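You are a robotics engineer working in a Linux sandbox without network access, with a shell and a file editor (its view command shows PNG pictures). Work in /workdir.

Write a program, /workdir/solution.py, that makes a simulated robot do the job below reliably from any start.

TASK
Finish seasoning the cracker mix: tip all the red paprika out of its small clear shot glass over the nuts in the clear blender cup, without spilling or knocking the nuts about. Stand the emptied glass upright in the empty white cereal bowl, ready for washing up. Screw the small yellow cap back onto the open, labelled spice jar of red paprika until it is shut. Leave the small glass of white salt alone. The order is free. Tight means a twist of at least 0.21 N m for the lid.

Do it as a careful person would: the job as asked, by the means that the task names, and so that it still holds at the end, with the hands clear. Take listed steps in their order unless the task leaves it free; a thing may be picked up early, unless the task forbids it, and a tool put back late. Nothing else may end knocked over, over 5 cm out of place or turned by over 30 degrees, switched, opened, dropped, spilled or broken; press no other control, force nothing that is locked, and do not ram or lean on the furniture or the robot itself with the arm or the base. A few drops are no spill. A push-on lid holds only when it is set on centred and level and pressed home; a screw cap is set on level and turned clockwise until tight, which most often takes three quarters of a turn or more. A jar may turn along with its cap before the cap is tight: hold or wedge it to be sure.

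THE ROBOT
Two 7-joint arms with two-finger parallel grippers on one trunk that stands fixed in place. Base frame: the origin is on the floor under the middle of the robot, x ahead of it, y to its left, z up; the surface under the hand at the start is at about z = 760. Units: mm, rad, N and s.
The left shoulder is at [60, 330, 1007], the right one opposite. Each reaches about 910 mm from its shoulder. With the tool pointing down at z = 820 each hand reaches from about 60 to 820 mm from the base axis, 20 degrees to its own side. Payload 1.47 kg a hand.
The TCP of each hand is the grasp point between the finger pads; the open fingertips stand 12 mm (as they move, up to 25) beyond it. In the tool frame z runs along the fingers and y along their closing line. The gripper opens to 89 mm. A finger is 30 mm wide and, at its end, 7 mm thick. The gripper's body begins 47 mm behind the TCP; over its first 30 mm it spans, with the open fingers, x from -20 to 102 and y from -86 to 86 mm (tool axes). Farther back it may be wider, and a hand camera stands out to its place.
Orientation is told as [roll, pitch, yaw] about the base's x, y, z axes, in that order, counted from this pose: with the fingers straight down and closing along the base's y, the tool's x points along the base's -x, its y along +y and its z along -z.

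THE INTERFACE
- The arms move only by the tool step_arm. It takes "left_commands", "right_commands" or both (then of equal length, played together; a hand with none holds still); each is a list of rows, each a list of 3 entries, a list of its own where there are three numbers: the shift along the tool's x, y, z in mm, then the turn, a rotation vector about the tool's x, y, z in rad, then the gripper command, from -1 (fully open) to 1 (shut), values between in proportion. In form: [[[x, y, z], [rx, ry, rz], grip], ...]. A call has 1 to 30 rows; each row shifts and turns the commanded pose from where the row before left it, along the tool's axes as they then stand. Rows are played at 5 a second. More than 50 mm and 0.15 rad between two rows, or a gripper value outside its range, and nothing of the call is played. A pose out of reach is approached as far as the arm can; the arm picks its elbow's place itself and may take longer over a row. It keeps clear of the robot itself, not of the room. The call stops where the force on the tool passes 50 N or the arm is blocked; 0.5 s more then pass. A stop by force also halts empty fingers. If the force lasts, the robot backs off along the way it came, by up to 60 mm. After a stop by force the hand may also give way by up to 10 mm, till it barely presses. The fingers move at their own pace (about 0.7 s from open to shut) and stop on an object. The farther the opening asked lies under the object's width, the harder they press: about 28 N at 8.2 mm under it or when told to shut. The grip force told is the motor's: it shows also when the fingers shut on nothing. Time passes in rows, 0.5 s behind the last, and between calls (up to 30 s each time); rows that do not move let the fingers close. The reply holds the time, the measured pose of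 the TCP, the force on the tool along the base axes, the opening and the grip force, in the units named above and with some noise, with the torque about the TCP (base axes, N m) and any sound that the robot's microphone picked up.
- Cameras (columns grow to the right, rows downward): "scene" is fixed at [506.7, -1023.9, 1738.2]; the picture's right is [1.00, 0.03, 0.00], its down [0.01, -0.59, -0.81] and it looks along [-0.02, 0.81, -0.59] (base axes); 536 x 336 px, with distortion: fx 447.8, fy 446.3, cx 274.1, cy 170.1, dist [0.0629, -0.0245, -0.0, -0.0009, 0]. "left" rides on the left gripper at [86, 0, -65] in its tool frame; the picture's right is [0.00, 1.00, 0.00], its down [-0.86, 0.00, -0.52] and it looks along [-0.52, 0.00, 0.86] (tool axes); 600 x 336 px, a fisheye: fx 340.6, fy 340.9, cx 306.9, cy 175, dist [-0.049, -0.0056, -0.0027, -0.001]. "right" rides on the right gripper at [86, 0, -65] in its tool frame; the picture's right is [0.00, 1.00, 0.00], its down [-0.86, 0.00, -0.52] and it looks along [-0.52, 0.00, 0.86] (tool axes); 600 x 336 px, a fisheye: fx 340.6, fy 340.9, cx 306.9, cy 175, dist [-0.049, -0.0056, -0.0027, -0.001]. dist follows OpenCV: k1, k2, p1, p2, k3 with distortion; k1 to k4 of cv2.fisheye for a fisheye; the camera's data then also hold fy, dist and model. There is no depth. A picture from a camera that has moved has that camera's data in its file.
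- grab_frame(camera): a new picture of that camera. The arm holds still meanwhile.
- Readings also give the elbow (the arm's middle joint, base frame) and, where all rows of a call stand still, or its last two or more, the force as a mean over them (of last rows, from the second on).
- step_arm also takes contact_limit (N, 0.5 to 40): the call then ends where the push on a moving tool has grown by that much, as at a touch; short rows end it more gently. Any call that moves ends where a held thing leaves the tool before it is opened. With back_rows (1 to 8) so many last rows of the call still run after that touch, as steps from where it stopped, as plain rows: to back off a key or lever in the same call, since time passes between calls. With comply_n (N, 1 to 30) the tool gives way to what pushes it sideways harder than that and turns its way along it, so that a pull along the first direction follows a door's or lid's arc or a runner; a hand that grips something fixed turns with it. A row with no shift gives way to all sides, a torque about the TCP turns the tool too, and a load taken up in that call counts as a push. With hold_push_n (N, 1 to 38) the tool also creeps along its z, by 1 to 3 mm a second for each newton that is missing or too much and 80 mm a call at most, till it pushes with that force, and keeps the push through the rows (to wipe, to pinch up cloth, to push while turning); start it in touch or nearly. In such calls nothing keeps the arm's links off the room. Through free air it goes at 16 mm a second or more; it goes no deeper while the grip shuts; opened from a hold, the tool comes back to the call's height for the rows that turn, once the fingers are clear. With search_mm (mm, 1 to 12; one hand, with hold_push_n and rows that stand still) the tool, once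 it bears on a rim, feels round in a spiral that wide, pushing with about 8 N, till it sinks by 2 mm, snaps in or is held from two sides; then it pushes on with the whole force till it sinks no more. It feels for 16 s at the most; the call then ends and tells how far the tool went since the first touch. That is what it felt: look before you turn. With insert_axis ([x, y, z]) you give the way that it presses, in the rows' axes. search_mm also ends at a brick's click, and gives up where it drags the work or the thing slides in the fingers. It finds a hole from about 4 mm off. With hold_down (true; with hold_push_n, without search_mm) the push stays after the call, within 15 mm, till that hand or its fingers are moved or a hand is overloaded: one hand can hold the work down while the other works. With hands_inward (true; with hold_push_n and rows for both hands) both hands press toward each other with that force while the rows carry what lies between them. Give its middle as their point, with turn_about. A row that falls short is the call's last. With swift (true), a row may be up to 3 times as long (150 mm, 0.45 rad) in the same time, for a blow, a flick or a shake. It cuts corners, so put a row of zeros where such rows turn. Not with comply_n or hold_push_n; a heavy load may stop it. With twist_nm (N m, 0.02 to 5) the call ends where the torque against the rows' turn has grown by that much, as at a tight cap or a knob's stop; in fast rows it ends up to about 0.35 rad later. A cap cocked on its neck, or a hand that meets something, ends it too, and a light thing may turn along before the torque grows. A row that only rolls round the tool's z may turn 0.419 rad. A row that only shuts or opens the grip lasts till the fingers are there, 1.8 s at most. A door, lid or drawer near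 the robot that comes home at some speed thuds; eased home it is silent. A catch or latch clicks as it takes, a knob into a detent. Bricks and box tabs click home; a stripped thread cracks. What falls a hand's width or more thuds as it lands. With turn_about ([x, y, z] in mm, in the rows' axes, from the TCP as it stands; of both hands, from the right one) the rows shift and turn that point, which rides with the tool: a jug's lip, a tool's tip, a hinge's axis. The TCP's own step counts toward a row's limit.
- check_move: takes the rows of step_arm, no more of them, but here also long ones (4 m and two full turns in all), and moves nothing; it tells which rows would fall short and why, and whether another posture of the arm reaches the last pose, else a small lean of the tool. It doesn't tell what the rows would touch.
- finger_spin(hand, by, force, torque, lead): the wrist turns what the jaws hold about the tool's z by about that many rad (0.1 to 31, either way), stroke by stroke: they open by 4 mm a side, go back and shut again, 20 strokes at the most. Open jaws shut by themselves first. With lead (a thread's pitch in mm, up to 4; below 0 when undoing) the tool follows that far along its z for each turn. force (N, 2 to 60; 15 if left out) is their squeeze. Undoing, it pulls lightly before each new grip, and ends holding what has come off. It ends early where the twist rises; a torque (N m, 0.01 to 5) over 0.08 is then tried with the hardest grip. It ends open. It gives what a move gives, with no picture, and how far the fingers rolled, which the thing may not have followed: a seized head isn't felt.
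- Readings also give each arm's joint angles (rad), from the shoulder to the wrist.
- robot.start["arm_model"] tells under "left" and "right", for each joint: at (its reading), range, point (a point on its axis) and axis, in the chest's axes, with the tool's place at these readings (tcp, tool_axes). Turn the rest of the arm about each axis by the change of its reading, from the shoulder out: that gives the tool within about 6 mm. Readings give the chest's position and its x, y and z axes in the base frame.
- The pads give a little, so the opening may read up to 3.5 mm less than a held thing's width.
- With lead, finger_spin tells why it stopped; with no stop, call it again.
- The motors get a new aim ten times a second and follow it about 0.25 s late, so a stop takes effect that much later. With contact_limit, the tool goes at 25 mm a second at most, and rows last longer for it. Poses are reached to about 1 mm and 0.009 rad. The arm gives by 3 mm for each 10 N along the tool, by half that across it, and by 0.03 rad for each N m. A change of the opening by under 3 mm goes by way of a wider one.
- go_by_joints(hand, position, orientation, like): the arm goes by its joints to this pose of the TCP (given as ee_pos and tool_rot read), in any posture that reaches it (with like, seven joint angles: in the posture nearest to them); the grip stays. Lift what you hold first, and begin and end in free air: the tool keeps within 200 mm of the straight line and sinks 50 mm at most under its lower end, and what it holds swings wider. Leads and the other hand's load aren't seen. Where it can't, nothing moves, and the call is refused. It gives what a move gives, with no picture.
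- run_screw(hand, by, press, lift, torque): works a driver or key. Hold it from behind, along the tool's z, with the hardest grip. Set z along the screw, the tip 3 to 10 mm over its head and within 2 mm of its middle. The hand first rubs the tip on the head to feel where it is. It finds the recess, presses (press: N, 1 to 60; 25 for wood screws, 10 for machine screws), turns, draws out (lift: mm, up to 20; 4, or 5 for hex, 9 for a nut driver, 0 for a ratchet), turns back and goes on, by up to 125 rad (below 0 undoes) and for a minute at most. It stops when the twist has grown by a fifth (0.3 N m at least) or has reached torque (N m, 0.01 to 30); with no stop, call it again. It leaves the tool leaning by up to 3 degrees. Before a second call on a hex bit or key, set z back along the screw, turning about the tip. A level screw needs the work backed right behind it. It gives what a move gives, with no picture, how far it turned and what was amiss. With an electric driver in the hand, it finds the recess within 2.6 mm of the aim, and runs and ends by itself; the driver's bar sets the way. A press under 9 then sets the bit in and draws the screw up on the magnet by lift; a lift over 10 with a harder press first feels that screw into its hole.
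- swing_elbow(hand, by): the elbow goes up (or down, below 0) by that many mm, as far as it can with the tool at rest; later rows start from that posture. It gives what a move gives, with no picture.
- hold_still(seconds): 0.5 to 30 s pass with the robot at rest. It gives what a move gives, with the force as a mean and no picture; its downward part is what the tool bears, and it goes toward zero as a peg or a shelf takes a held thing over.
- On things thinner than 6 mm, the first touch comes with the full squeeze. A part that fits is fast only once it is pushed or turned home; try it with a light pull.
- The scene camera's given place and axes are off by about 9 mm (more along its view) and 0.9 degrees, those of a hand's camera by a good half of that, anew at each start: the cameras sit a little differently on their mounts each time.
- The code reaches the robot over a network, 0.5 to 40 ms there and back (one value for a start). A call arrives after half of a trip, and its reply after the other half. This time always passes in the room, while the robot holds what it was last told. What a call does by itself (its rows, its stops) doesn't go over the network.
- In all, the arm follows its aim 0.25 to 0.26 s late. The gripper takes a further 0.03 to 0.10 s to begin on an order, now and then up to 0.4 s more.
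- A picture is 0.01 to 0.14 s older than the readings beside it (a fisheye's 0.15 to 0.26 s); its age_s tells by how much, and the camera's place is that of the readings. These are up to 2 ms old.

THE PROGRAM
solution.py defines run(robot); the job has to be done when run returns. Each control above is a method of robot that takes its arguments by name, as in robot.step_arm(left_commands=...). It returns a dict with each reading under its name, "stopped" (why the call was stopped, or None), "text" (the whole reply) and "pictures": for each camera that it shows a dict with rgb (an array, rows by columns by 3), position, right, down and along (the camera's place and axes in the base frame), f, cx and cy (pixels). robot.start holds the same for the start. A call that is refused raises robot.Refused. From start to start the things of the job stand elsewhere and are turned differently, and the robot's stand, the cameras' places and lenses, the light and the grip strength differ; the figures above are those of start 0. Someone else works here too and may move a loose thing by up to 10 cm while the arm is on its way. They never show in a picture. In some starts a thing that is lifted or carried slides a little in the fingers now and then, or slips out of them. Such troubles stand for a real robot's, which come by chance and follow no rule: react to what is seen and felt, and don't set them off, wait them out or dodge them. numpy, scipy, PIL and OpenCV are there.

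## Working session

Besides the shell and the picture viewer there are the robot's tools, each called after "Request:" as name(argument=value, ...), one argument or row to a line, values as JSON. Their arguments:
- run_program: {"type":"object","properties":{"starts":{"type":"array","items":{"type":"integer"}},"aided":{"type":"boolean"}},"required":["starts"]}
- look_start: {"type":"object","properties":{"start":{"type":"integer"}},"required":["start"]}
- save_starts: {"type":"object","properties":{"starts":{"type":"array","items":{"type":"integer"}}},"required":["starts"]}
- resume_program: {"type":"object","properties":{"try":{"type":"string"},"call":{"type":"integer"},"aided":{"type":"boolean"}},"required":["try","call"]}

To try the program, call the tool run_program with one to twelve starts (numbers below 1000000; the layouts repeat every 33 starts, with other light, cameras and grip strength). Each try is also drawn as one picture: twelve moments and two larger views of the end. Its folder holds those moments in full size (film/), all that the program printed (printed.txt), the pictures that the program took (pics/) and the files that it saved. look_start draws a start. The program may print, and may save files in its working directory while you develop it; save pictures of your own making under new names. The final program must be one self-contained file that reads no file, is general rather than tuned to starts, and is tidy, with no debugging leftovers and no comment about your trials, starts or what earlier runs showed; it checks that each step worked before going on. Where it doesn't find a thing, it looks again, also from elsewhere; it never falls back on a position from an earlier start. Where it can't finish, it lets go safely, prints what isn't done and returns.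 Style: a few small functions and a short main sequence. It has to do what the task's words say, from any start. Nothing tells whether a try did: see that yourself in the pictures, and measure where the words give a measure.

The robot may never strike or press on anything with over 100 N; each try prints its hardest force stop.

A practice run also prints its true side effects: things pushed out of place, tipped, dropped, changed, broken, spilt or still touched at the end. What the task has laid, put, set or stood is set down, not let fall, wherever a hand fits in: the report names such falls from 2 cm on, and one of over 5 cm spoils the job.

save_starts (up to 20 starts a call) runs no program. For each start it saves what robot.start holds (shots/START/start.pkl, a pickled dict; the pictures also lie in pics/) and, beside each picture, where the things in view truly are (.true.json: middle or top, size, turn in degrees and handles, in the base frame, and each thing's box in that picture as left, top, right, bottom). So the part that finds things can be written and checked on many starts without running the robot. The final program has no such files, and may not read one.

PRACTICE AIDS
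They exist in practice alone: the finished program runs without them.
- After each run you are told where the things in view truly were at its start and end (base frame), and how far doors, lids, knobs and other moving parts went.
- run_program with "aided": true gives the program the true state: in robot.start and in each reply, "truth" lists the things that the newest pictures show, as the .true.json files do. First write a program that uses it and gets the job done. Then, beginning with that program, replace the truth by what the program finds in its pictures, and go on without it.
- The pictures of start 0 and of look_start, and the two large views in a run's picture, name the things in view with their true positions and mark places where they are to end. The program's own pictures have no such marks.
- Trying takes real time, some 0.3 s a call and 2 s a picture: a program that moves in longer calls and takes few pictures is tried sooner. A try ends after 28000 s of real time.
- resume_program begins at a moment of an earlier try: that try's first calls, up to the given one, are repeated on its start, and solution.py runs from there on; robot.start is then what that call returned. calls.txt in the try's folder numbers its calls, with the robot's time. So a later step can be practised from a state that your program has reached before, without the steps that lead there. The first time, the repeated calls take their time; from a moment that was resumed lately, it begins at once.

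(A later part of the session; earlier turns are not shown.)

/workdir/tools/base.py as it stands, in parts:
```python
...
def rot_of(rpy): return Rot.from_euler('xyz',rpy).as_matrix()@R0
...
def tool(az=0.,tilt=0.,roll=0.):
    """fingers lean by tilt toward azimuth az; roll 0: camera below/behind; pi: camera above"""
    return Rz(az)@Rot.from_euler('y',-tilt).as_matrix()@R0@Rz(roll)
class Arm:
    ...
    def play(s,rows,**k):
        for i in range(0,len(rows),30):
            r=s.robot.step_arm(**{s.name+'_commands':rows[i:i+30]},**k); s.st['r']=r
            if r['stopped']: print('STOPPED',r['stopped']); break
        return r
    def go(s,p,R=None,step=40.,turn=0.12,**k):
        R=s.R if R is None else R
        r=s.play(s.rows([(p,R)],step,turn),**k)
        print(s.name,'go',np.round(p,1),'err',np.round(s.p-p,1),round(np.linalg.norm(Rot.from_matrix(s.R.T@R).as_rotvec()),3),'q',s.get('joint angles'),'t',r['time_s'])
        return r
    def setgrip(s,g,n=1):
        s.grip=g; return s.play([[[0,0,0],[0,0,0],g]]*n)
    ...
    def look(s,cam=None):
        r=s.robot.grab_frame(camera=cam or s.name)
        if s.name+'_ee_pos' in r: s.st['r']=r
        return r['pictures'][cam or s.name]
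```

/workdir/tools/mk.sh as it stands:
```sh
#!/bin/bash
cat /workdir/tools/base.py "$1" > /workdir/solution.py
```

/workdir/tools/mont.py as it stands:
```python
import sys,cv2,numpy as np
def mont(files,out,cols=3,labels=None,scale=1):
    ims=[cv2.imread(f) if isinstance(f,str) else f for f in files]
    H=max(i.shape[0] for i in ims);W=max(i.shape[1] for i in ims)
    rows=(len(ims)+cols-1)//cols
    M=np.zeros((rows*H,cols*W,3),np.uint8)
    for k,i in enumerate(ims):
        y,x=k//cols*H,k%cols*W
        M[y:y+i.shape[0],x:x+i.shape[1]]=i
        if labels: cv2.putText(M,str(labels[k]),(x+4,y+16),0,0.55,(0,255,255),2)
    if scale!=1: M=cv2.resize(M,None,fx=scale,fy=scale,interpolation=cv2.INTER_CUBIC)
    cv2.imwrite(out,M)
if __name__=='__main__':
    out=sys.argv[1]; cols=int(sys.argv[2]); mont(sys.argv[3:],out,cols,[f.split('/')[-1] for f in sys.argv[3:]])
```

```bash
cd /workdir; d=runs/004_start24; ls $d $d/pics | tr '\n' ' '; cut -c1-400 $d/printed.txt | head -90; cut -c1-150 $d/calls.txt | head -40
```

```text
runs/004_start24: calls.txt film film.png pics printed.txt solution.py  runs/004_start24/pics: 000_left.json 000_left.png 000_right.json 000_right.png 000_scene.json 000_scene.png 002_left.json 002_left.png 004_left.json 004_left.png 007_left.json 007_left.png 009_left.json 009_left.png 011_left.json 011_left.png 014_left.json 014_left.png 016_left.json 016_left.png 021_left.json 021_left.png 023_left.json 023_left.png 025_left.json 025_left.png [{'name': 'paprika glass', 'centre': [738.0, 150.0, 816.0], 'size': [41.0, 40.0, 56.0], 'yaw': -109.0, 'tilt': 0, 'foot_top_z': [788.0, 844.0]}, {'name': 'blender cup', 'centre': [698.0, 51.0, 838.0], 'size': [101.0, 104.0, 100.0], 'yaw': -90.0, 'tilt': 0, 'foot_top_z': [788.0, 888.0]}, {'name': 'bowl', 'top':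 [406.0, -167.0, 768.0], 'size': [54.0, 54.0], 'yaw': -68.0}, {'name': 'spice jar', 'cent
left go [ 500  200 1100] err [ 0.2  1.2 -1.4] 0.001 q [ 0.853 -0.073 -0.543  1.733 -0.037  1.473 -2.827] t 1.7
2.2652034759521484
dict_keys(['stopped', 'text', 'time_s', 'left_ee_pos', 'left_tool_rot', 'left_force', 'left_torque', 'left_grip_width', 'left_finger_force', 'left_joint angles', 'left_elbow', 'right_ee_pos', 'right_tool_rot', 'right_force', 'right_torque', 'right_grip_width', 'right_finger_force', 'right_joint angles', 'right_elbow', "left joints allow a turn about the tool's z of", 'chest position', 'chest axes'
time_s: 1.7
left_ee_pos: [500.2, 201.2, 1098.6]
left_tool_rot: [0.0, 0.001, 0.0]
left_force: [-0.7, 0.0, -0.1]
left_torque: [0.01, 0.0, 0.0]
left_grip_width: 88.9
left_finger_force: 0.1
left_joint angles: [0.853, -0.073, -0.543, 1.733, -0.037, 1.473, -2.827]
left_elbow: [93.7, 326.6, 1301.4]
right_ee_pos: [350.9, -173.8, 1169.6]
right_tool_rot: [0.0, 0.0, 0.0]
right_force: [0.4, 0.3, 0.2]
right_torque: [0.04, 0.0, 0.0]
right_grip_width: 88.7
right_finger_force: 0.1
right_joint angles: [1.147, -0.499, -0.435, 1.868, -0.206, 1.731, -2.416]
right_elbow: [39.9, -426.7, 1283.8]
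left joints allow a turn about the tool's z of: [0.175, -5.76]
chest position: [0.2, 0.1, 1007.0]
chest axes: [[1.0, 0.0, 0.0], [0.0, 1.0, 0.0], [0.0, 0.0, 1.0]]
4.504211664199829
dict_keys(['stopped', 'text', 'taken', 'truth', 'pictures']) taken [{'name': 'paprika glass', 'centre': [738.0, 150.0, 816.0], 'size': [41.0, 40.0, 56.0], 'yaw': -109.0, 'tilt': 0, 'foot_top_z': [788.0, 844.0]}, {'name': 'blender cup', 'centre': [698.0, 51.0, 838.0], 'size': [101.0, 104.0, 100.0], 'yaw': -90.0, 'tilt': 0, 'foot_top_z': [788.0, 888.0]}, {'name': 'bowl', 'top': [406.0, -167.0, 768.0
left go [ 638.   81. 1000.] err [-1.2 -2.1  3.4] 0.0 q [ 0.723  0.62  -0.503  1.141  0.286  1.445 -2.876] t 4.2
left go [718. 150. 960.] err [1.  0.7 0.3] 0.004 q [ 0.677  0.588 -0.524  1.424  0.253  0.909 -3.   ] t 6.1
left go [619. 126. 930.] err [ 0.9  2.2 -1.8] 0.006 q [ 0.749  0.499 -0.511  1.55   0.26   1.155 -2.957] t 8.0
left go [410.  52. 950.] err [ 1.1 -2.4  0. ] 0.003 q [ 1.052 -0.051 -0.372  2.143 -0.021  1.047 -2.45 ] t 9.8
left go [440.  52. 900.] err [-1.2 -0.9  0.2] 0.003 q [ 1.014  0.089 -0.387  2.143  0.042  0.918 -2.538] t 11.5
left go [350.  52. 900.] err [-1.4  1.   1.1] 0.003 q [ 1.175 -0.155 -0.401  2.398 -0.079  0.89  -2.314] t 12.8
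left go [350.  52. 960.] err [ 0.4 -0.9 -0.3] 0.011 q [ 1.162 -0.237 -0.375  2.297 -0.091  1.059 -2.302] t 13.8
left go [470. -30. 960.] err [-0.3  1.5 -0.3] 0.004 q [ 1.08   0.278 -0.408  1.737  0.12   1.155 -2.505] t 15.2
left go [470. -30. 830.] err [ 2.  -0.4 -0.3] 0.003 q [ 1.061  0.452 -0.379  1.892  0.218  0.841 -2.571] t 16.7
time_s: 17.8
left_ee_pos: [471.7, -30.5, 829.5]
left_tool_rot: [0.002, 0.002, 0.0]
left_force: [-0.3, -0.2, -0.1]
left_mean force: [-0.16, -0.13, -0.02]
left_torque: [0.01, 0.01, 0.0]
left_grip_width: 44.7
left_finger_force: 0.1
left_joint angles: [1.063, 0.452, -0.379, 1.892, 0.22, 0.84, -2.571]
left_elbow: [161.6, 190.1, 1249.2]
right_ee_pos: [350.9, -173.8, 1169.6]
right_tool_rot: [0.0, 0.0, 0.0]
right_force: [-0.1, 0.5, -0.4]
right_mean force: [-0.09, -0.13, 0.04]
right_torque: [-0.01, 0.03, 0.0]
right_grip_width: 88.7
right_finger_force: 0.0
right_joint angles: [1.147, -0.499, -0.435, 1.868, -0.206, 1.731, -2.416]
right_elbow: [39.9, -426.7, 1283.8]
left joints allow a turn about the tool's z of: [0.524, -6.109]
chest position: [0.2, 0.1, 1007.0]
chest axes: [[1.0, 0.0, 0.0], [0.0, 1.0, 0.0], [0.0, 0.0, 1.0]]
time_s: 19.0
left_ee_pos: [471.8, -30.5, 829.5]
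left_tool_rot: [0.002, 0.002, 0.0]
left_force: [0.2, 0.5, -0.8]
left_mean force: [0.01, -0.22, -0.08]
left_torque: [0.01, -0.02, -0.01]
left_grip_width: 0.3
left_finger_force: 23.1
left_joint angles: [1.063, 0.452, -0.379, 1.892, 0.22, 0.84, -2.571]
left_elbow: [161.6, 190.1, 1249.2]
right_ee_pos: [350.9, -173.8, 1169.6]
right_tool_rot: [0.0, 0.0, 0.0]
right_force: [-0.5, 0.3, 0.2]
right_mean force: [0.04, -0.18, -0.3]
right_torque: [-0.02, 0.0, 0.01]
right_grip_width: 88.7
right_finger_force: 0.1
right_joint angles: [1.147, -0.499, -0.435, 1.868, -0.206, 1.731, -2.416]
right_elbow: [39.9, -426.7, 1283.8]
left joints allow a turn about the tool's z of: [0.524, -6.109]
chest position: [0.2, 0.1, 1007.0]
chest axes: [[1.0, 0.0, 0.0], [0.0, 1.0, 0.0], [0.0, 0.0, 1.0]]
left go [ 470.  -30. 1000.] err [-3.2  1.2  0.1] 0.003 q [ 1.107  0.25  -0.436  1.658  0.11   1.26  -2.494] t 21.8
left hand would fall short: row 1 (row 1: the arm is stretched; short by 200.0 mm and 0.0 rad; no clear posture reaches the last pose from here)
{'stopped': None, 'text': 'every row is in reach', 'every row is in reach': '', 'truth': [{'name': 'paprika glass', 'centre': [738.0, 150.0, 816.0], 'size': [41.0, 40.0, 56.0], 'yaw': -109.0, 'tilt': 0, 'foot_top_z': [788.0, 844.0]}, {'name': 'blender cup', 'centre': [698.0, 51.0, 838.0], 'size': [101.0, 104.0, 100.0], 'yaw': -90.0, 'tilt': 0, 'foot_top_z': [788.0, 888.0]}, {'name': 'bowl', 'top':
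1 1.7 s step_arm
2 1.7 s grab_frame
3 4.2 s step_arm
4 4.2 s grab_frame
5 6.1 s step_arm
6 6.1 s grab_frame
7 8.0 s step_arm
8 8.0 s grab_frame
9 9.8 s step_arm
10 9.9 s grab_frame
11 11.5 s step_arm
12 11.6 s grab_frame
13 12.8 s step_arm
14 12.8 s grab_frame
15 13.8 s step_arm
16 15.2 s step_arm
17 16.7 s step_arm
18 16.7 s grab_frame
19 17.8 s step_arm
20 17.9 s grab_frame
21 19.0 s step_arm
22 19.0 s grab_frame
23 20.3 s step_arm
24 21.8 s step_arm
25 21.9 s check_move
26 21.9 s check_move
```

```bash
cd /workdir; d=runs/004_start24; sed -n 4p $d/printed.txt | cut -c400-; python3 tools/mont.py view/a.png 3 $d/pics/00[2-9]*.png $d/pics/0[12]*.png; cat $d/pics/004_left.json
```

```text
', 'truth', 'pictures']) dict_keys([])
{"position": [550.2, 78.4, 1066.9], "right": [0.0001, 1.0, 0.0001], "down": [0.8568, -0.0002, 0.5158], "along": [0.5158, 0.0001, -0.8568], "f": 340.6, "cx": 306.9, "cy": 175.0, "fy": 340.9, "dist": [-0.049, -0.0056, -0.0027, -0.001], "model": "fisheye", "age_s": 0.206}
```

View /workdir/view/a.png

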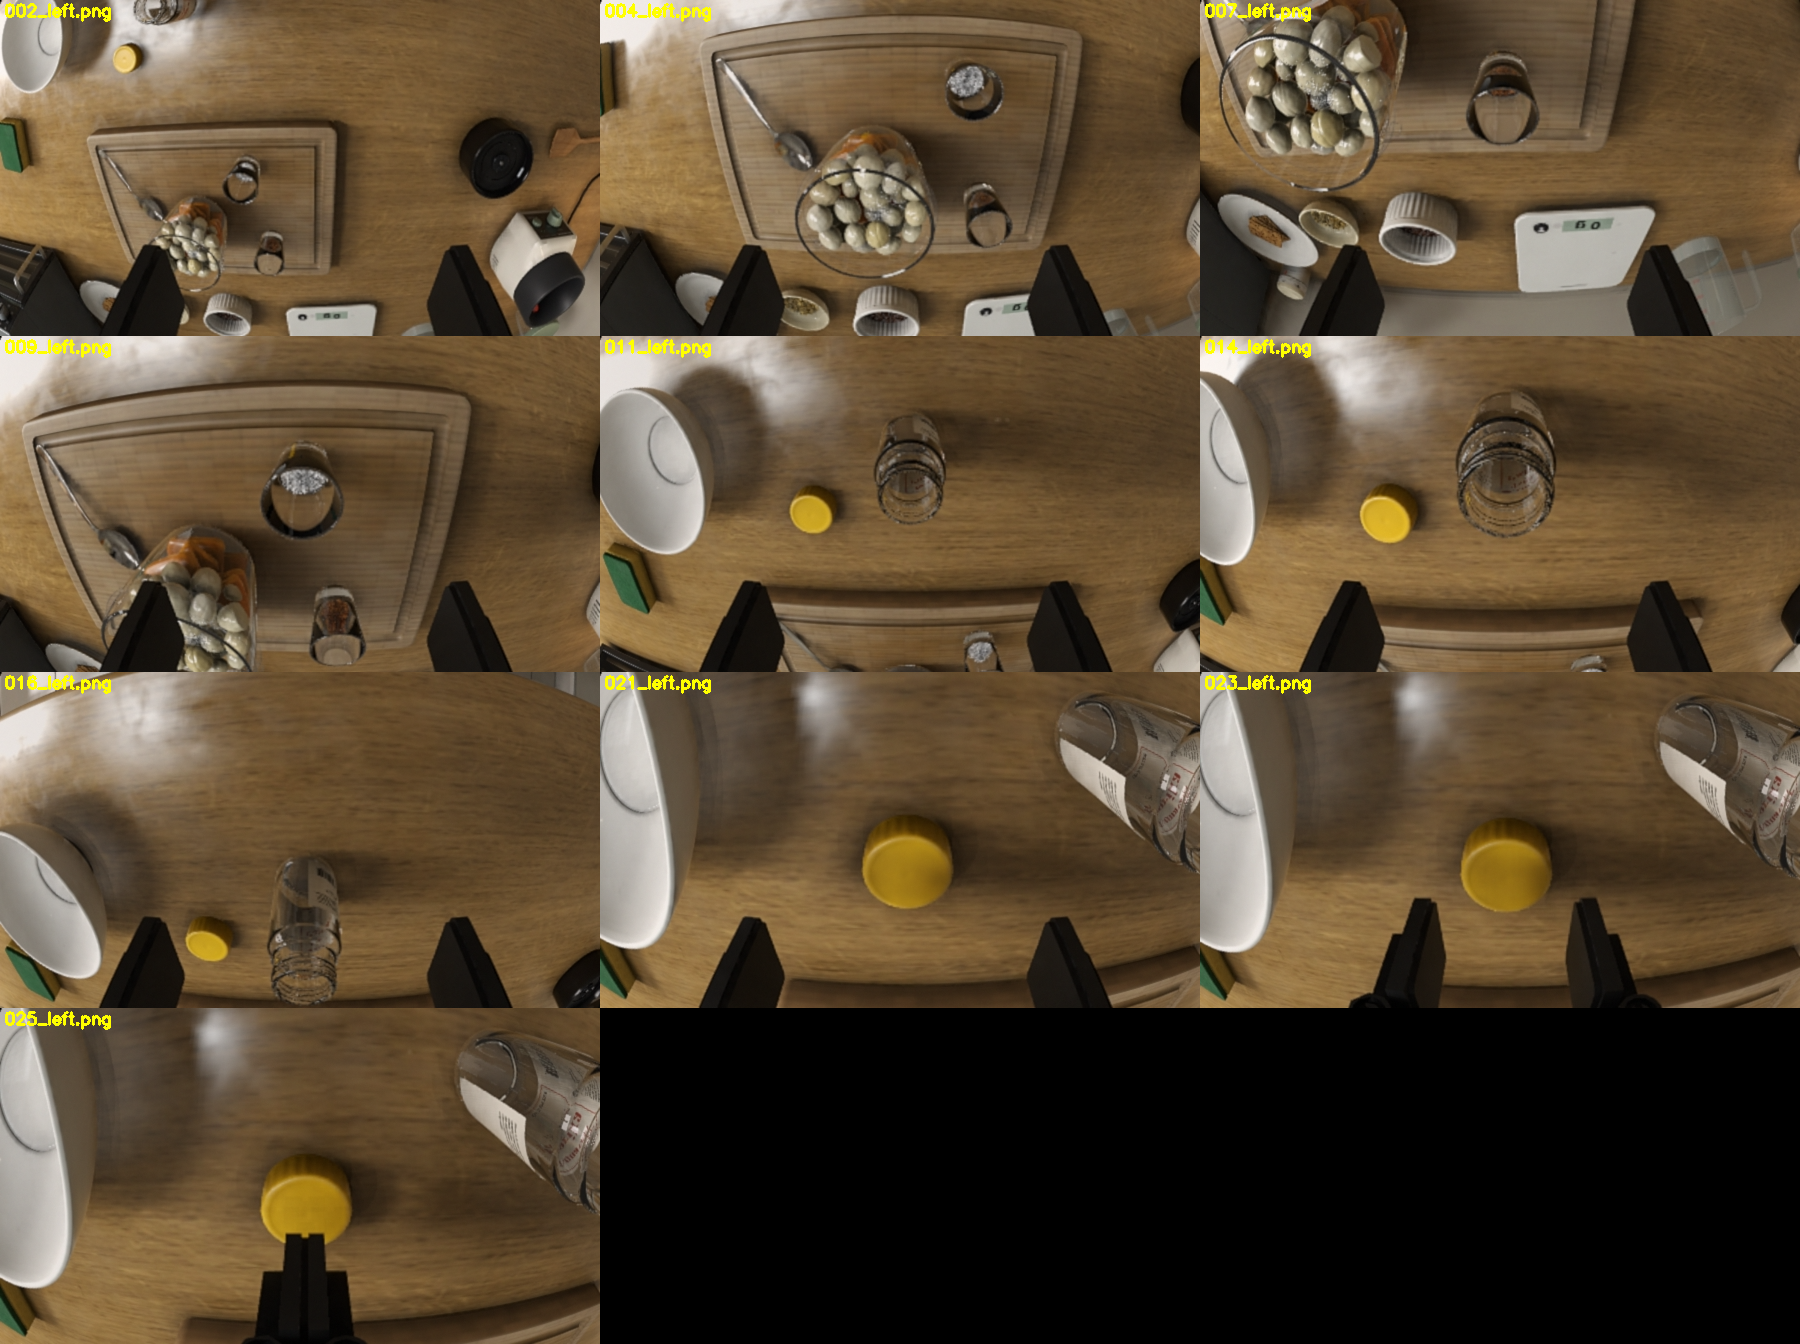

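```bash
cd /workdir; cat > exp/e2.py <<'E'
def run(robot):
    st={'r':robot.start}; L=Arm(robot,'left',st); Rr=Arm(robot,'right',st)
    P=[]
    def snap(a,tag):
        p=a.look(); P.append((tag,a.name,p,{k:v for k,v in st['r'].items() if k not in('pictures','truth')}))
    # tracking
    L.go([420,200,1000],tool())
    for i in range(3):
        r=robot.hold_still(seconds=0.5); print(r['left_ee_pos'])
    for i in range(3):
        r=L.play([[[0,0,0],[0,0,0],-1]]); print('zero',r['left_ee_pos'])
    for i in range(4):
        r=L.play([[[1,0,0],[0,0,0],-1]]); print('x1',r['left_ee_pos'])
    for i in range(4):
        r=L.play([[[0,30*(-1)**i,0],[0,0,0],-1]]); print('y30',r['left_ee_pos'])
    for az,tilt,roll,p in [(0,0,0,[480,200,980]),(0,0,-1.57,[480,200,980]),(0,0,-3.1,[480,200,980]),(0,.7,-3.1,[520,200,950]),(-1,.6,-2.5,[520,200,950]),(0,0.3,-1.57,[520,100,950]),(0,0,0,[480,200,980])]:
        L.go(p,tool(az,tilt,roll)); snap(L,'cal')
    Rr.go([450,-100,1000],tool())
    # look at the right hand
    L.go([450,200,1060],tool(-1.57,0.5,1.57)); 
    L.go([450,200,1000],tool(-1.57,1.0,0.2));  snap(L,'hand')
    L.go([450,130,1000],tool(-1.57,1.1,0.));  snap(L,'hand')
    Rr.go([450,-100,1000],tool(0,0,1.57)); snap(L,'hand')
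    Rr.setgrip(0); snap(L,'hand')
    Rr.go([450,-100,1000],tool(0,0,3.1)); snap(L,'hand')
    Rr.go([450,-100,900],tool(0,0,3.1)); snap(L,'hand')
    Rr.go([450,-100,900],tool(0,0,1.57)); snap(L,'hand')
    pickle.dump(P,open('e2.pkl','wb'))
E
tools/mk.sh exp/e2.py
```

```text
(no output)
```

Request:
run_program(
  starts=[0],
)

```text
start 0: the program ran to its end; ended at 49 s after 45 calls; force stops 0; side effects: none; picture: runs/005_start0/film.png
truly, at the start (base frame, mm): paprika glass middle [894.0, 123.0, 788.0], turned -108.0 degrees; blender cup middle [748.0, 101.0, 838.0], turned -90.0 degrees; bowl top [387.0, -163.0, 768.0], turned -133.0 degrees; spice jar middle [333.0, 167.0, 810.0], turned -51.0 degrees; cereal bowl middle [387.0, -163.0, 794.0], turned -133.0 degrees; lid middle [520.0, 20.0, 769.0], turned -90.0 degrees
truly, at the end (base frame, mm): paprika glass middle [894.0, 123.0, 788.0], turned -108.0 degrees; blender cup middle [748.0, 101.0, 838.0], turned -90.0 degrees; bowl top [387.0, -163.0, 768.0], turned -133.0 degrees; spice jar middle [333.0, 167.0, 810.0], turned -51.0 degrees; cereal bowl middle [387.0, -163.0, 794.0], turned -133.0 degrees; lid middle [520.0, 20.0, 769.0], turned -90.0 degrees; salt glass middle [669.0, 176.0, 816.0], turned -90.0 degrees; sponge middle [625.0, -285.0, 776.0]; macadamia nut middle [718.0, 103.0, 867.0], turned 6.0 degrees; teaspoon middle [697.0, -4.0, 795.0], turned 36.0 degrees; macadamia nut middle [741.0, 106.0, 860.0], turned 30.0 degrees; macadamia nut middle [753.0, 136.0, 864.0], turned 174.0 degrees; macadamia nut middle [752.0, 84.0, 862.0], turned 25.0 degrees; macadamia nut middle [754.0, 64.0, 871.0], turned 177.0 degrees; macadamia nut middle [771.0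, 107.0, 868.0], turned -2.0 degrees; macadamia nut middle [772.0, 90.0, 868.0], turned -2.0 degrees
truly, parts that move: blender beater turns from 0 (shut) to 360 (open) degrees: -0 at the start, -0 to -0 on the way, -0 at the end
left go [ 420  200 1000] err [-0.4 -0.6 -0.2] 0.004 q [ 0.962 -0.367 -0.539  2.257 -0.197  1.215 -2.62 ] t 2.0
[420.7, 199.4, 999.8]
[420.6, 199.4, 999.8]
[420.6, 199.3, 999.8]
zero [420.6, 199.4, 999.8]
zero [420.6, 199.4, 999.8]
zero [420.6, 199.4, 999.8]
x1 [419.6, 199.4, 999.8]
x1 [418.0, 200.0, 999.5]
x1 [418.0, 200.0, 999.5]
x1 [417.0, 200.9, 999.5]
y30 [416.2, 228.4, 997.7]
y30 [416.5, 199.2, 998.6]
y30 [415.4, 230.7, 998.3]
y30 [415.4, 201.4, 999.4]
left go [480 200 980] err [0.3 0.1 1. ] 0.002 q [ 0.958 -0.131 -0.63   2.117 -0.086  1.134 -2.773] t 14.3
left go [480 200 980] err [ 1.1 -1.5 -1.5] 0.001 q [ 0.815 -0.115 -0.492  2.119 -0.061  1.124 -1.222] t 17.7
left go [480 200 980] err [-0.1 -0.1  0. ] 0.002 q [ 0.689 -0.113 -0.374  2.121 -0.045  1.127  0.297] t 20.9
left go [520 200 950] err [ 0.3 -0.2 -0.5] 0.002 q [ 0.424 -0.225 -0.199  2.566 -1.051  0.211  1.148] t 22.7
left go [520 200 950] err [ 0.9 -0.5  0.4] 0.007 q [ 1.566 -0.831 -1.375  2.424 -0.682  0.564 -1.03 ] t 25.9
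left go [520 100 950] err [1.3 2.1 0.9] 0.01 q [ 2.115 -0.204 -1.56   2.157 -0.51   0.789 -0.707] t 27.5
left go [480 200 980] err [-1.9 -2.3 -0.6] 0.006 q [ 1.909 -0.766 -1.278  2.073 -0.738  1.396 -2.257] t 30.9
right go [ 450 -100 1000] err [-1.5 -0.6  0.6] 0.003 q [ 0.949 -0.087 -0.403  2.032 -0.037  1.192 -2.578] t 32.5
left go [ 450  200 1060] err [ 18.2  -0.7 -50.8] 1.925 q [ 2.271 -1.789 -0.796  2.229 -1.464  2.093 -3.063] t 35.2
left go [ 450  200 1000] err [18.2  0.   9.1] 0.958 q [ 2.37  -1.888 -0.714  2.229 -1.536  2.213 -3.065] t 36.1
left go [ 450  130 1000] err [18.2 69.1  9. ] 0.97 q [ 2.426 -1.932 -0.67   2.229 -1.573  2.274 -3.061] t 37.0
right go [ 450 -100 1000] err [1.7 0.8 0.2] 0.006 q [ 0.85  -0.072 -0.309  2.021 -0.024  1.19  -1.014] t 40.4
right go [ 450 -100 1000] err [ 0.2 -0.1 -0.1] 0.007 q [ 0.761 -0.079 -0.223  2.03  -0.016  1.187  0.497] t 44.8
right go [ 450 -100  900] err [ 0.1  0.8 -0.1] 0.003 q [ 0.745  0.028 -0.211  2.213  0.003  0.901  0.49 ] t 46.0
right go [ 450 -100  900] err [-0.4 -0.3  0.2] 0.005 q [ 0.695  0.023 -0.164  2.22   0.009  0.897 -1.044] t 49.2
```

```bash
cd /workdir; d=runs/005_start0; ls $d $d/film | tr '\n' ' '; python3 tools/mont.py view/a.png 3 $(ls $d/pics/*.png | grep -v 000_ | head -9)
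```

```text
runs/005_start0: calls.txt e2.pkl film film.png pics printed.txt solution.py  runs/005_start0/film: 00_0s.png 01_5s.png 02_10s.png 03_10s.png 04_18s.png 05_23s.png 06_31s.png 07_36s.png 08_42s.png 09_42s.png 10_49s.png 11_49s.png 
```

View /workdir/view/a.png

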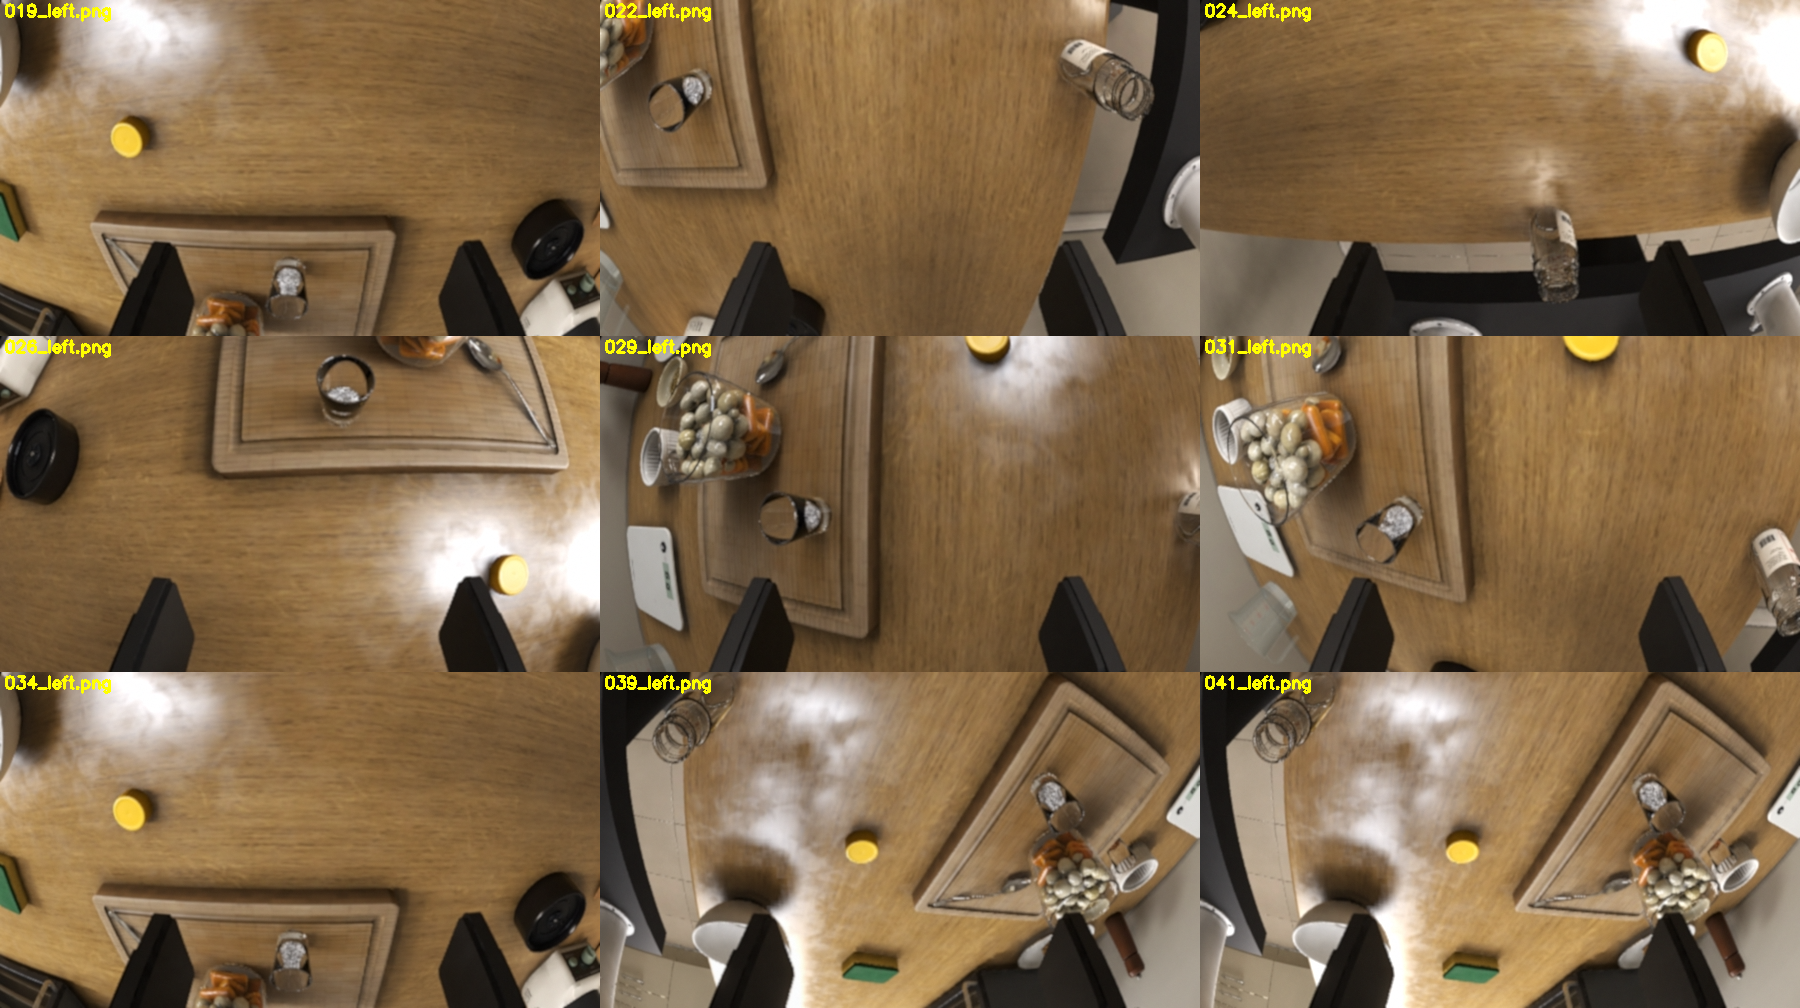

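View /workdir/runs/005_start0/film.png

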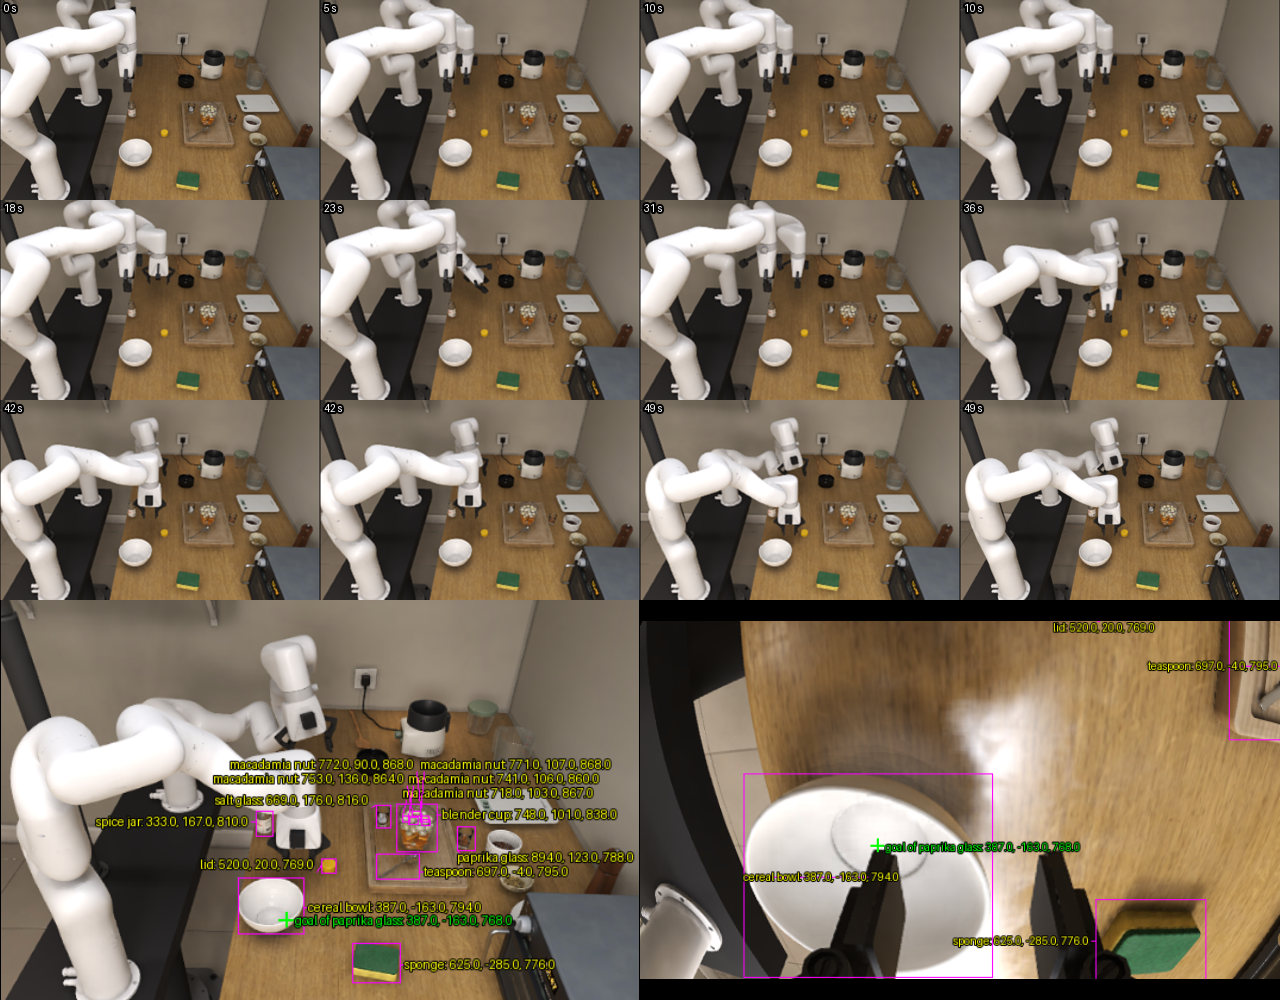

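```bash
cd /workdir; cat > tools/kin.py <<'E'
class Kin:
    def __init__(s,start,name):
        m=start['arm_model'][name]; c=np.array(start['chest position'])
        s.at=np.array(m['at']); s.rng=np.array(m['range']); s.pt=np.array(m['point'])+c; s.ax=np.array(m['axis'],float)
        s.ax/=np.linalg.norm(s.ax,axis=1)[:,None]
        s.tcp=np.array(m['tcp'])+c; s.R=np.array(m['tool_axes']).T
    def fk(s,q):
        Rs=Rot.from_rotvec(s.ax*(q-s.at)[:,None]).as_matrix()
        R=np.eye(3); t=np.zeros(3); P=np.zeros((7,3)); A=np.zeros((7,3))
        for i in range(7):
            P[i]=R@s.pt[i]+t; A[i]=R@s.ax[i]
            R=R@Rs[i]; t=P[i]-R@s.pt[i]
        return R@s.tcp+t,R@s.R,P,A
    def ik(s,p,R,q,n=60,margin=0.05):
        q=np.array(q,float)
        for i in range(n):
            p1,R1,P,A=s.fk(q)
            e=np.r_[p-p1,200*Rot.from_matrix(R@R1.T).as_rotvec()]
            if np.linalg.norm(e)<0.3: break
            J=np.r_[np.cross(A,p1-P).T,200*A.T]
            dq=J.T@np.linalg.solve(J@J.T+100*np.eye(6),e)
            q=np.clip(q+dq*min(1,0.3/np.abs(dq).max()),s.rng[:,0]+margin,s.rng[:,1]-margin)
        return q,np.linalg.norm(e)
E
cat > tools/mk.sh <<'E'
#!/bin/bash
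cat /workdir/tools/base.py /workdir/tools/kin.py "$1" > /workdir/solution.py
E
cat > exp/e3.py <<'E'
def run(robot):
    st={'r':robot.start}; L=Arm(robot,'left',st); Rr=Arm(robot,'right',st)
    P=[]
    def snap(a,tag):
        p=a.look(); P.append((tag,a.name,p,{k:v for k,v in st['r'].items() if k not in('pictures','truth')}))
    Rr.go([450,-130,1000],tool())
    L.go([450,200,1100],tool(-1.57,0.0,-3.14+1.57*0)) if 0 else None
    # left yaw +90 about base z => camera at +y side looking toward -y
    L.go([450,200,1100],tool(0,0,-1.57)); L.go([450,200,1100],tool(0,0,-3.14)); L.go([450,200,1100],tool(0,0,-4.71))
    L.go([450,150,1050],tool(-1.57,0.95,0));  snap(L,'hand')
    L.go([450,60,1040],tool(-1.57,0.95,0));  snap(L,'hand')
    Rr.go([450,-130,1000],tool(0,0,1.57)); snap(L,'hand')
    Rr.setgrip(0.08); snap(L,'hand')
    Rr.go([450,-130,1000],tool(0,0,3.1)); snap(L,'hand')
    Rr.go([450,-130,900],tool(0,0,3.1)); snap(L,'hand')
    Rr.go([450,-130,900],tool(0,0,4.71)); snap(L,'hand')
    Rr.go([450,-130,1000],tool(0,0,4.71)); snap(L,'hand')
    pickle.dump(P,open('e3.pkl','wb'))
E
tools/mk.sh exp/e3.py; cat > tools/t1.py <<'E'
exec(open('/workdir/tools/base.py').read()); exec(open('/workdir/tools/kin.py').read())
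d=pickle.load(open('shots/0/start.pkl','rb'))
P=pickle.load(open('runs/005_start0/e2.pkl','rb'))
for n in ['left','right']:
    K=Kin(d,n)
    for t,_,_,r in P[:9]:
        p,R,_,_=K.fk(np.array(r[n+'_joint angles']))
        print(n,(p-r[n+'_ee_pos']).round(1),Rot.from_matrix(R.T@rot_of(r[n+'_tool_rot'])).as_rotvec().round(3))
K=Kin(d,'left')
print(K.ik(np.array([450,150,1050.]),tool(-1.57,.95,0),[1,-.3,-.4,1.8,0,1.5,2.]))
E
python3 tools/t1.py
```

```text
left [-0.2  0.4 -0.4] [ 0.001  0.    -0.   ]
left [-0.1 -0.   0.2] [-0.001 -0.001 -0.002]
left [ 0.1  0.1 -0.5] [ 0.     0.001 -0.   ]
left [-0.2 -0.2 -0.1] [-0.001 -0.     0.001]
left [-0.5 -0.1 -0. ] [ 0.002  0.    -0.001]
left [-0.6 -0.2 -0.1] [ 0.001 -0.    -0.002]
left [0.2 0.5 0.4] [0.001 0.    0.   ]
left [ 0.2 -0.   0.3] [0.001 0.002 0.001]
left [0.1 0.2 0.1] [ 0.002 -0.001  0.001]
right [-0.3  0.6 -0.3] [ 0.    -0.001  0.   ]
right [-0.3  0.6 -0.3] [ 0.    -0.001  0.   ]
right [-0.3  0.6 -0.3] [ 0.    -0.001  0.   ]
right [-0.5  1.2  0.2] [0.001 0.001 0.002]
right [-0.9  1.1  0.5] [0.002 0.001 0.002]
right [-0.3  0.4 -0.2] [-0. -0.  0.]
right [-0.4  0.3  0.5] [0.002 0.001 0.   ]
right [-0.4 -0.5 -0.5] [-0.001 -0.001 -0.002]
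right [ 0.1 -0.3  0.3] [-0.     0.    -0.002]
(array([ 1.13157628, -0.50873007, -0.96848043,  2.3366964 ,  0.62602941,
        0.99679304,  1.43748593]), np.float64(0.0736821178564319))
```

Request:
run_program(
  starts=[0],
  aided=true,
)

```text
start 0: the program ran to its end; ended at 29 s after 20 calls; force stops 0; side effects: none; picture: runs/006_start0/film.png
truly, at the start (base frame, mm): paprika glass middle [894.0, 123.0, 788.0], turned -108.0 degrees; blender cup middle [748.0, 101.0, 838.0], turned -90.0 degrees; bowl top [387.0, -163.0, 768.0], turned -133.0 degrees; spice jar middle [333.0, 167.0, 810.0], turned -51.0 degrees; cereal bowl middle [387.0, -163.0, 794.0], turned -133.0 degrees; lid middle [520.0, 20.0, 769.0], turned -90.0 degrees
truly, at the end (base frame, mm): paprika glass middle [894.0, 123.0, 788.0], turned -108.0 degrees; blender cup middle [748.0, 101.0, 838.0], turned -90.0 degrees; bowl top [387.0, -163.0, 768.0], turned -133.0 degrees; spice jar middle [333.0, 167.0, 810.0], turned -51.0 degrees; cereal bowl middle [387.0, -163.0, 794.0], turned -133.0 degrees; lid middle [520.0, 20.0, 769.0], turned -90.0 degrees; macadamia nut middle [718.0, 103.0, 867.0], turned 6.0 degrees; sponge middle [625.0, -285.0, 776.0]; salt glass middle [669.0, 176.0, 816.0], turned -90.0 degrees; macadamia nut middle [741.0, 106.0, 860.0], turned 30.0 degrees; macadamia nut middle [753.0, 136.0, 864.0], turned 174.0 degrees; macadamia nut middle [758.0, 117.0, 861.0], turned 39.0 degrees; teaspoon middle [697.0, -4.0, 795.0], turned 36.0 degrees; macadamia nut middle [772.0, 90.0, 868.0], turned -2.0 degrees; macadamia nut middle [771.0, 107.0, 868.0], turned -2.0 degrees; macadamia nut middle [772.0, 131.0, 861.0], turned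 -33.0 degrees
right go [ 450 -130 1000] err [ 1.2 -2.8  0.2] 0.002 q [ 0.932 -0.138 -0.44   2.08  -0.063  1.189 -2.623] t 1.6
left go [ 450  200 1100] err [ 0.5 -0.8 -0.9] 0.007 q [ 0.635 -0.232 -0.271  1.897 -0.059  1.466 -1.187] t 4.9
left go [ 450  200 1100] err [0.4 0.5 1.3] 0.009 q [ 0.452 -0.225 -0.113  1.892 -0.026  1.471  0.333] t 8.2
left go [ 450  200 1100] err [-0.5  1.9 -0.1] 0.002 q [ 0.335 -0.225 -0.016  1.897  0.     1.471  1.888] t 11.6
left go [ 450  150 1050] err [ 1.  -0.5 -0.5] 0.007 q [ 0.368 -0.26  -0.337  2.293  0.93   1.236  1.225] t 13.7
left go [ 450   60 1040] err [1.1 1.2 0.5] 0.002 q [ 0.464 -0.206 -0.197  2.29   1.063  1.058  1.271] t 14.9
right go [ 450 -130 1000] err [-0.8  1.4  0.5] 0.004 q [ 0.799 -0.129 -0.305  2.079 -0.042  1.187 -1.056] t 18.3
right go [ 450 -130 1000] err [-0.4  1.1 -0.1] 0.0 q [ 0.677 -0.126 -0.19   2.08  -0.024  1.185  0.456] t 22.7
right go [ 450 -130  900] err [-2.9 -0.4  0.7] 0.003 q [ 0.661 -0.028 -0.185  2.274 -0.005  0.897  0.436] t 23.9
right go [ 450 -130  900] err [ 2.8 -0.3  0.1] 0.002 q [ 0.613 -0.014 -0.143  2.26   0.     0.894  2.04 ] t 27.3
right go [ 450 -130 1000] err [-2.   0.2  0.2] 0.004 q [ 0.604 -0.133 -0.122  2.089 -0.016  1.182  2.054] t 28.5
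```

```bash
cd /workdir; cat > tools/cam.py <<'E'
def project(pic,P):
    d=np.asarray(P,float)-pic['position']
    x,y,z=d@pic['right'],d@pic['down'],d@pic['along']
    k=pic['dist']
    if pic['model']=='fisheye':
        r=np.hypot(x,y)+1e-9; t=np.arctan2(r,z); t2=t*t
        s=t*(1+t2*(k[0]+t2*(k[1]+t2*(k[2]+t2*k[3]))))/r
        return np.stack([pic['cx']+pic['f']*x*s,pic['cy']+pic['fy']*y*s],-1)
    x,y=x/z,y/z; r2=x*x+y*y; s=1+r2*(k[0]+r2*k[1])
    return np.stack([pic['cx']+pic['f']*x*s,pic['cy']+pic['fy']*y*s],-1)
def rays(pic,uv):
    uv=np.asarray(uv,float); k=pic['dist']
    x,y=(uv[...,0]-pic['cx'])/pic['f'],(uv[...,1]-pic['cy'])/pic['fy']
    r=np.hypot(x,y)+1e-9; t=r.copy()
    for _ in range(8):
        t2=t*t; t=r/(1+t2*(k[0]+t2*(k[1]+t2*(k[2]+t2*k[3]))))
    s=np.sin(t)/r
    return (x*s)[...,None]*pic['right']+(y*s)[...,None]*pic['down']+np.cos(t)[...,None]*pic['along']
E
cat > tools/t2.py <<'E'
exec(open('/workdir/tools/base.py').read()); exec(open('/workdir/tools/cam.py').read())
import sys; sys.path.insert(0,'tools'); from mont import mont
P=pickle.load(open('runs/006_start0/e3.pkl','rb'))
ims=[]
for k in [1,2,3,4,5,6]:
    t,n,pic,r=P[k]
    p=np.array(r['right_ee_pos']); R=rot_of(r['right_tool_rot'])
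    # orthographic-like view on the plane y=const through the tool axis
    xs=np.arange(-150,150,.5); zs=np.arange(240,-40,-.5)
    X,Z=np.meshgrid(xs,zs)
    W=np.stack([p[0]+X,p[1]+0*X,p[2]+Z],-1)
    uv=project(pic,W).astype(np.float32)
    im=cv2.remap(pic['rgb'][...,::-1],uv[...,0],uv[...,1],cv2.INTER_CUBIC)
    im=(255*(im/255)**0.6).astype(np.uint8)
    for x in range(-100,101,50): cv2.line(im,(300+2*x,0),(300+2*x,560),(0,0,255),1)
    for z in range(0,201,50): cv2.line(im,(0,480-2*z),(600,480-2*z),(0,0,255),1)
    ims.append(im); print(k,(pic['position']-p).round())
mont(ims,'view/a.png',3)
E
python3 tools/t2.py
```

```text
1 [  0. 296.   7.]
2 [  2. 293.   6.]
3 [  1. 293.   7.]
4 [  1. 294.   7.]
5 [  4. 295. 106.]
6 [ -2. 295. 107.]
```

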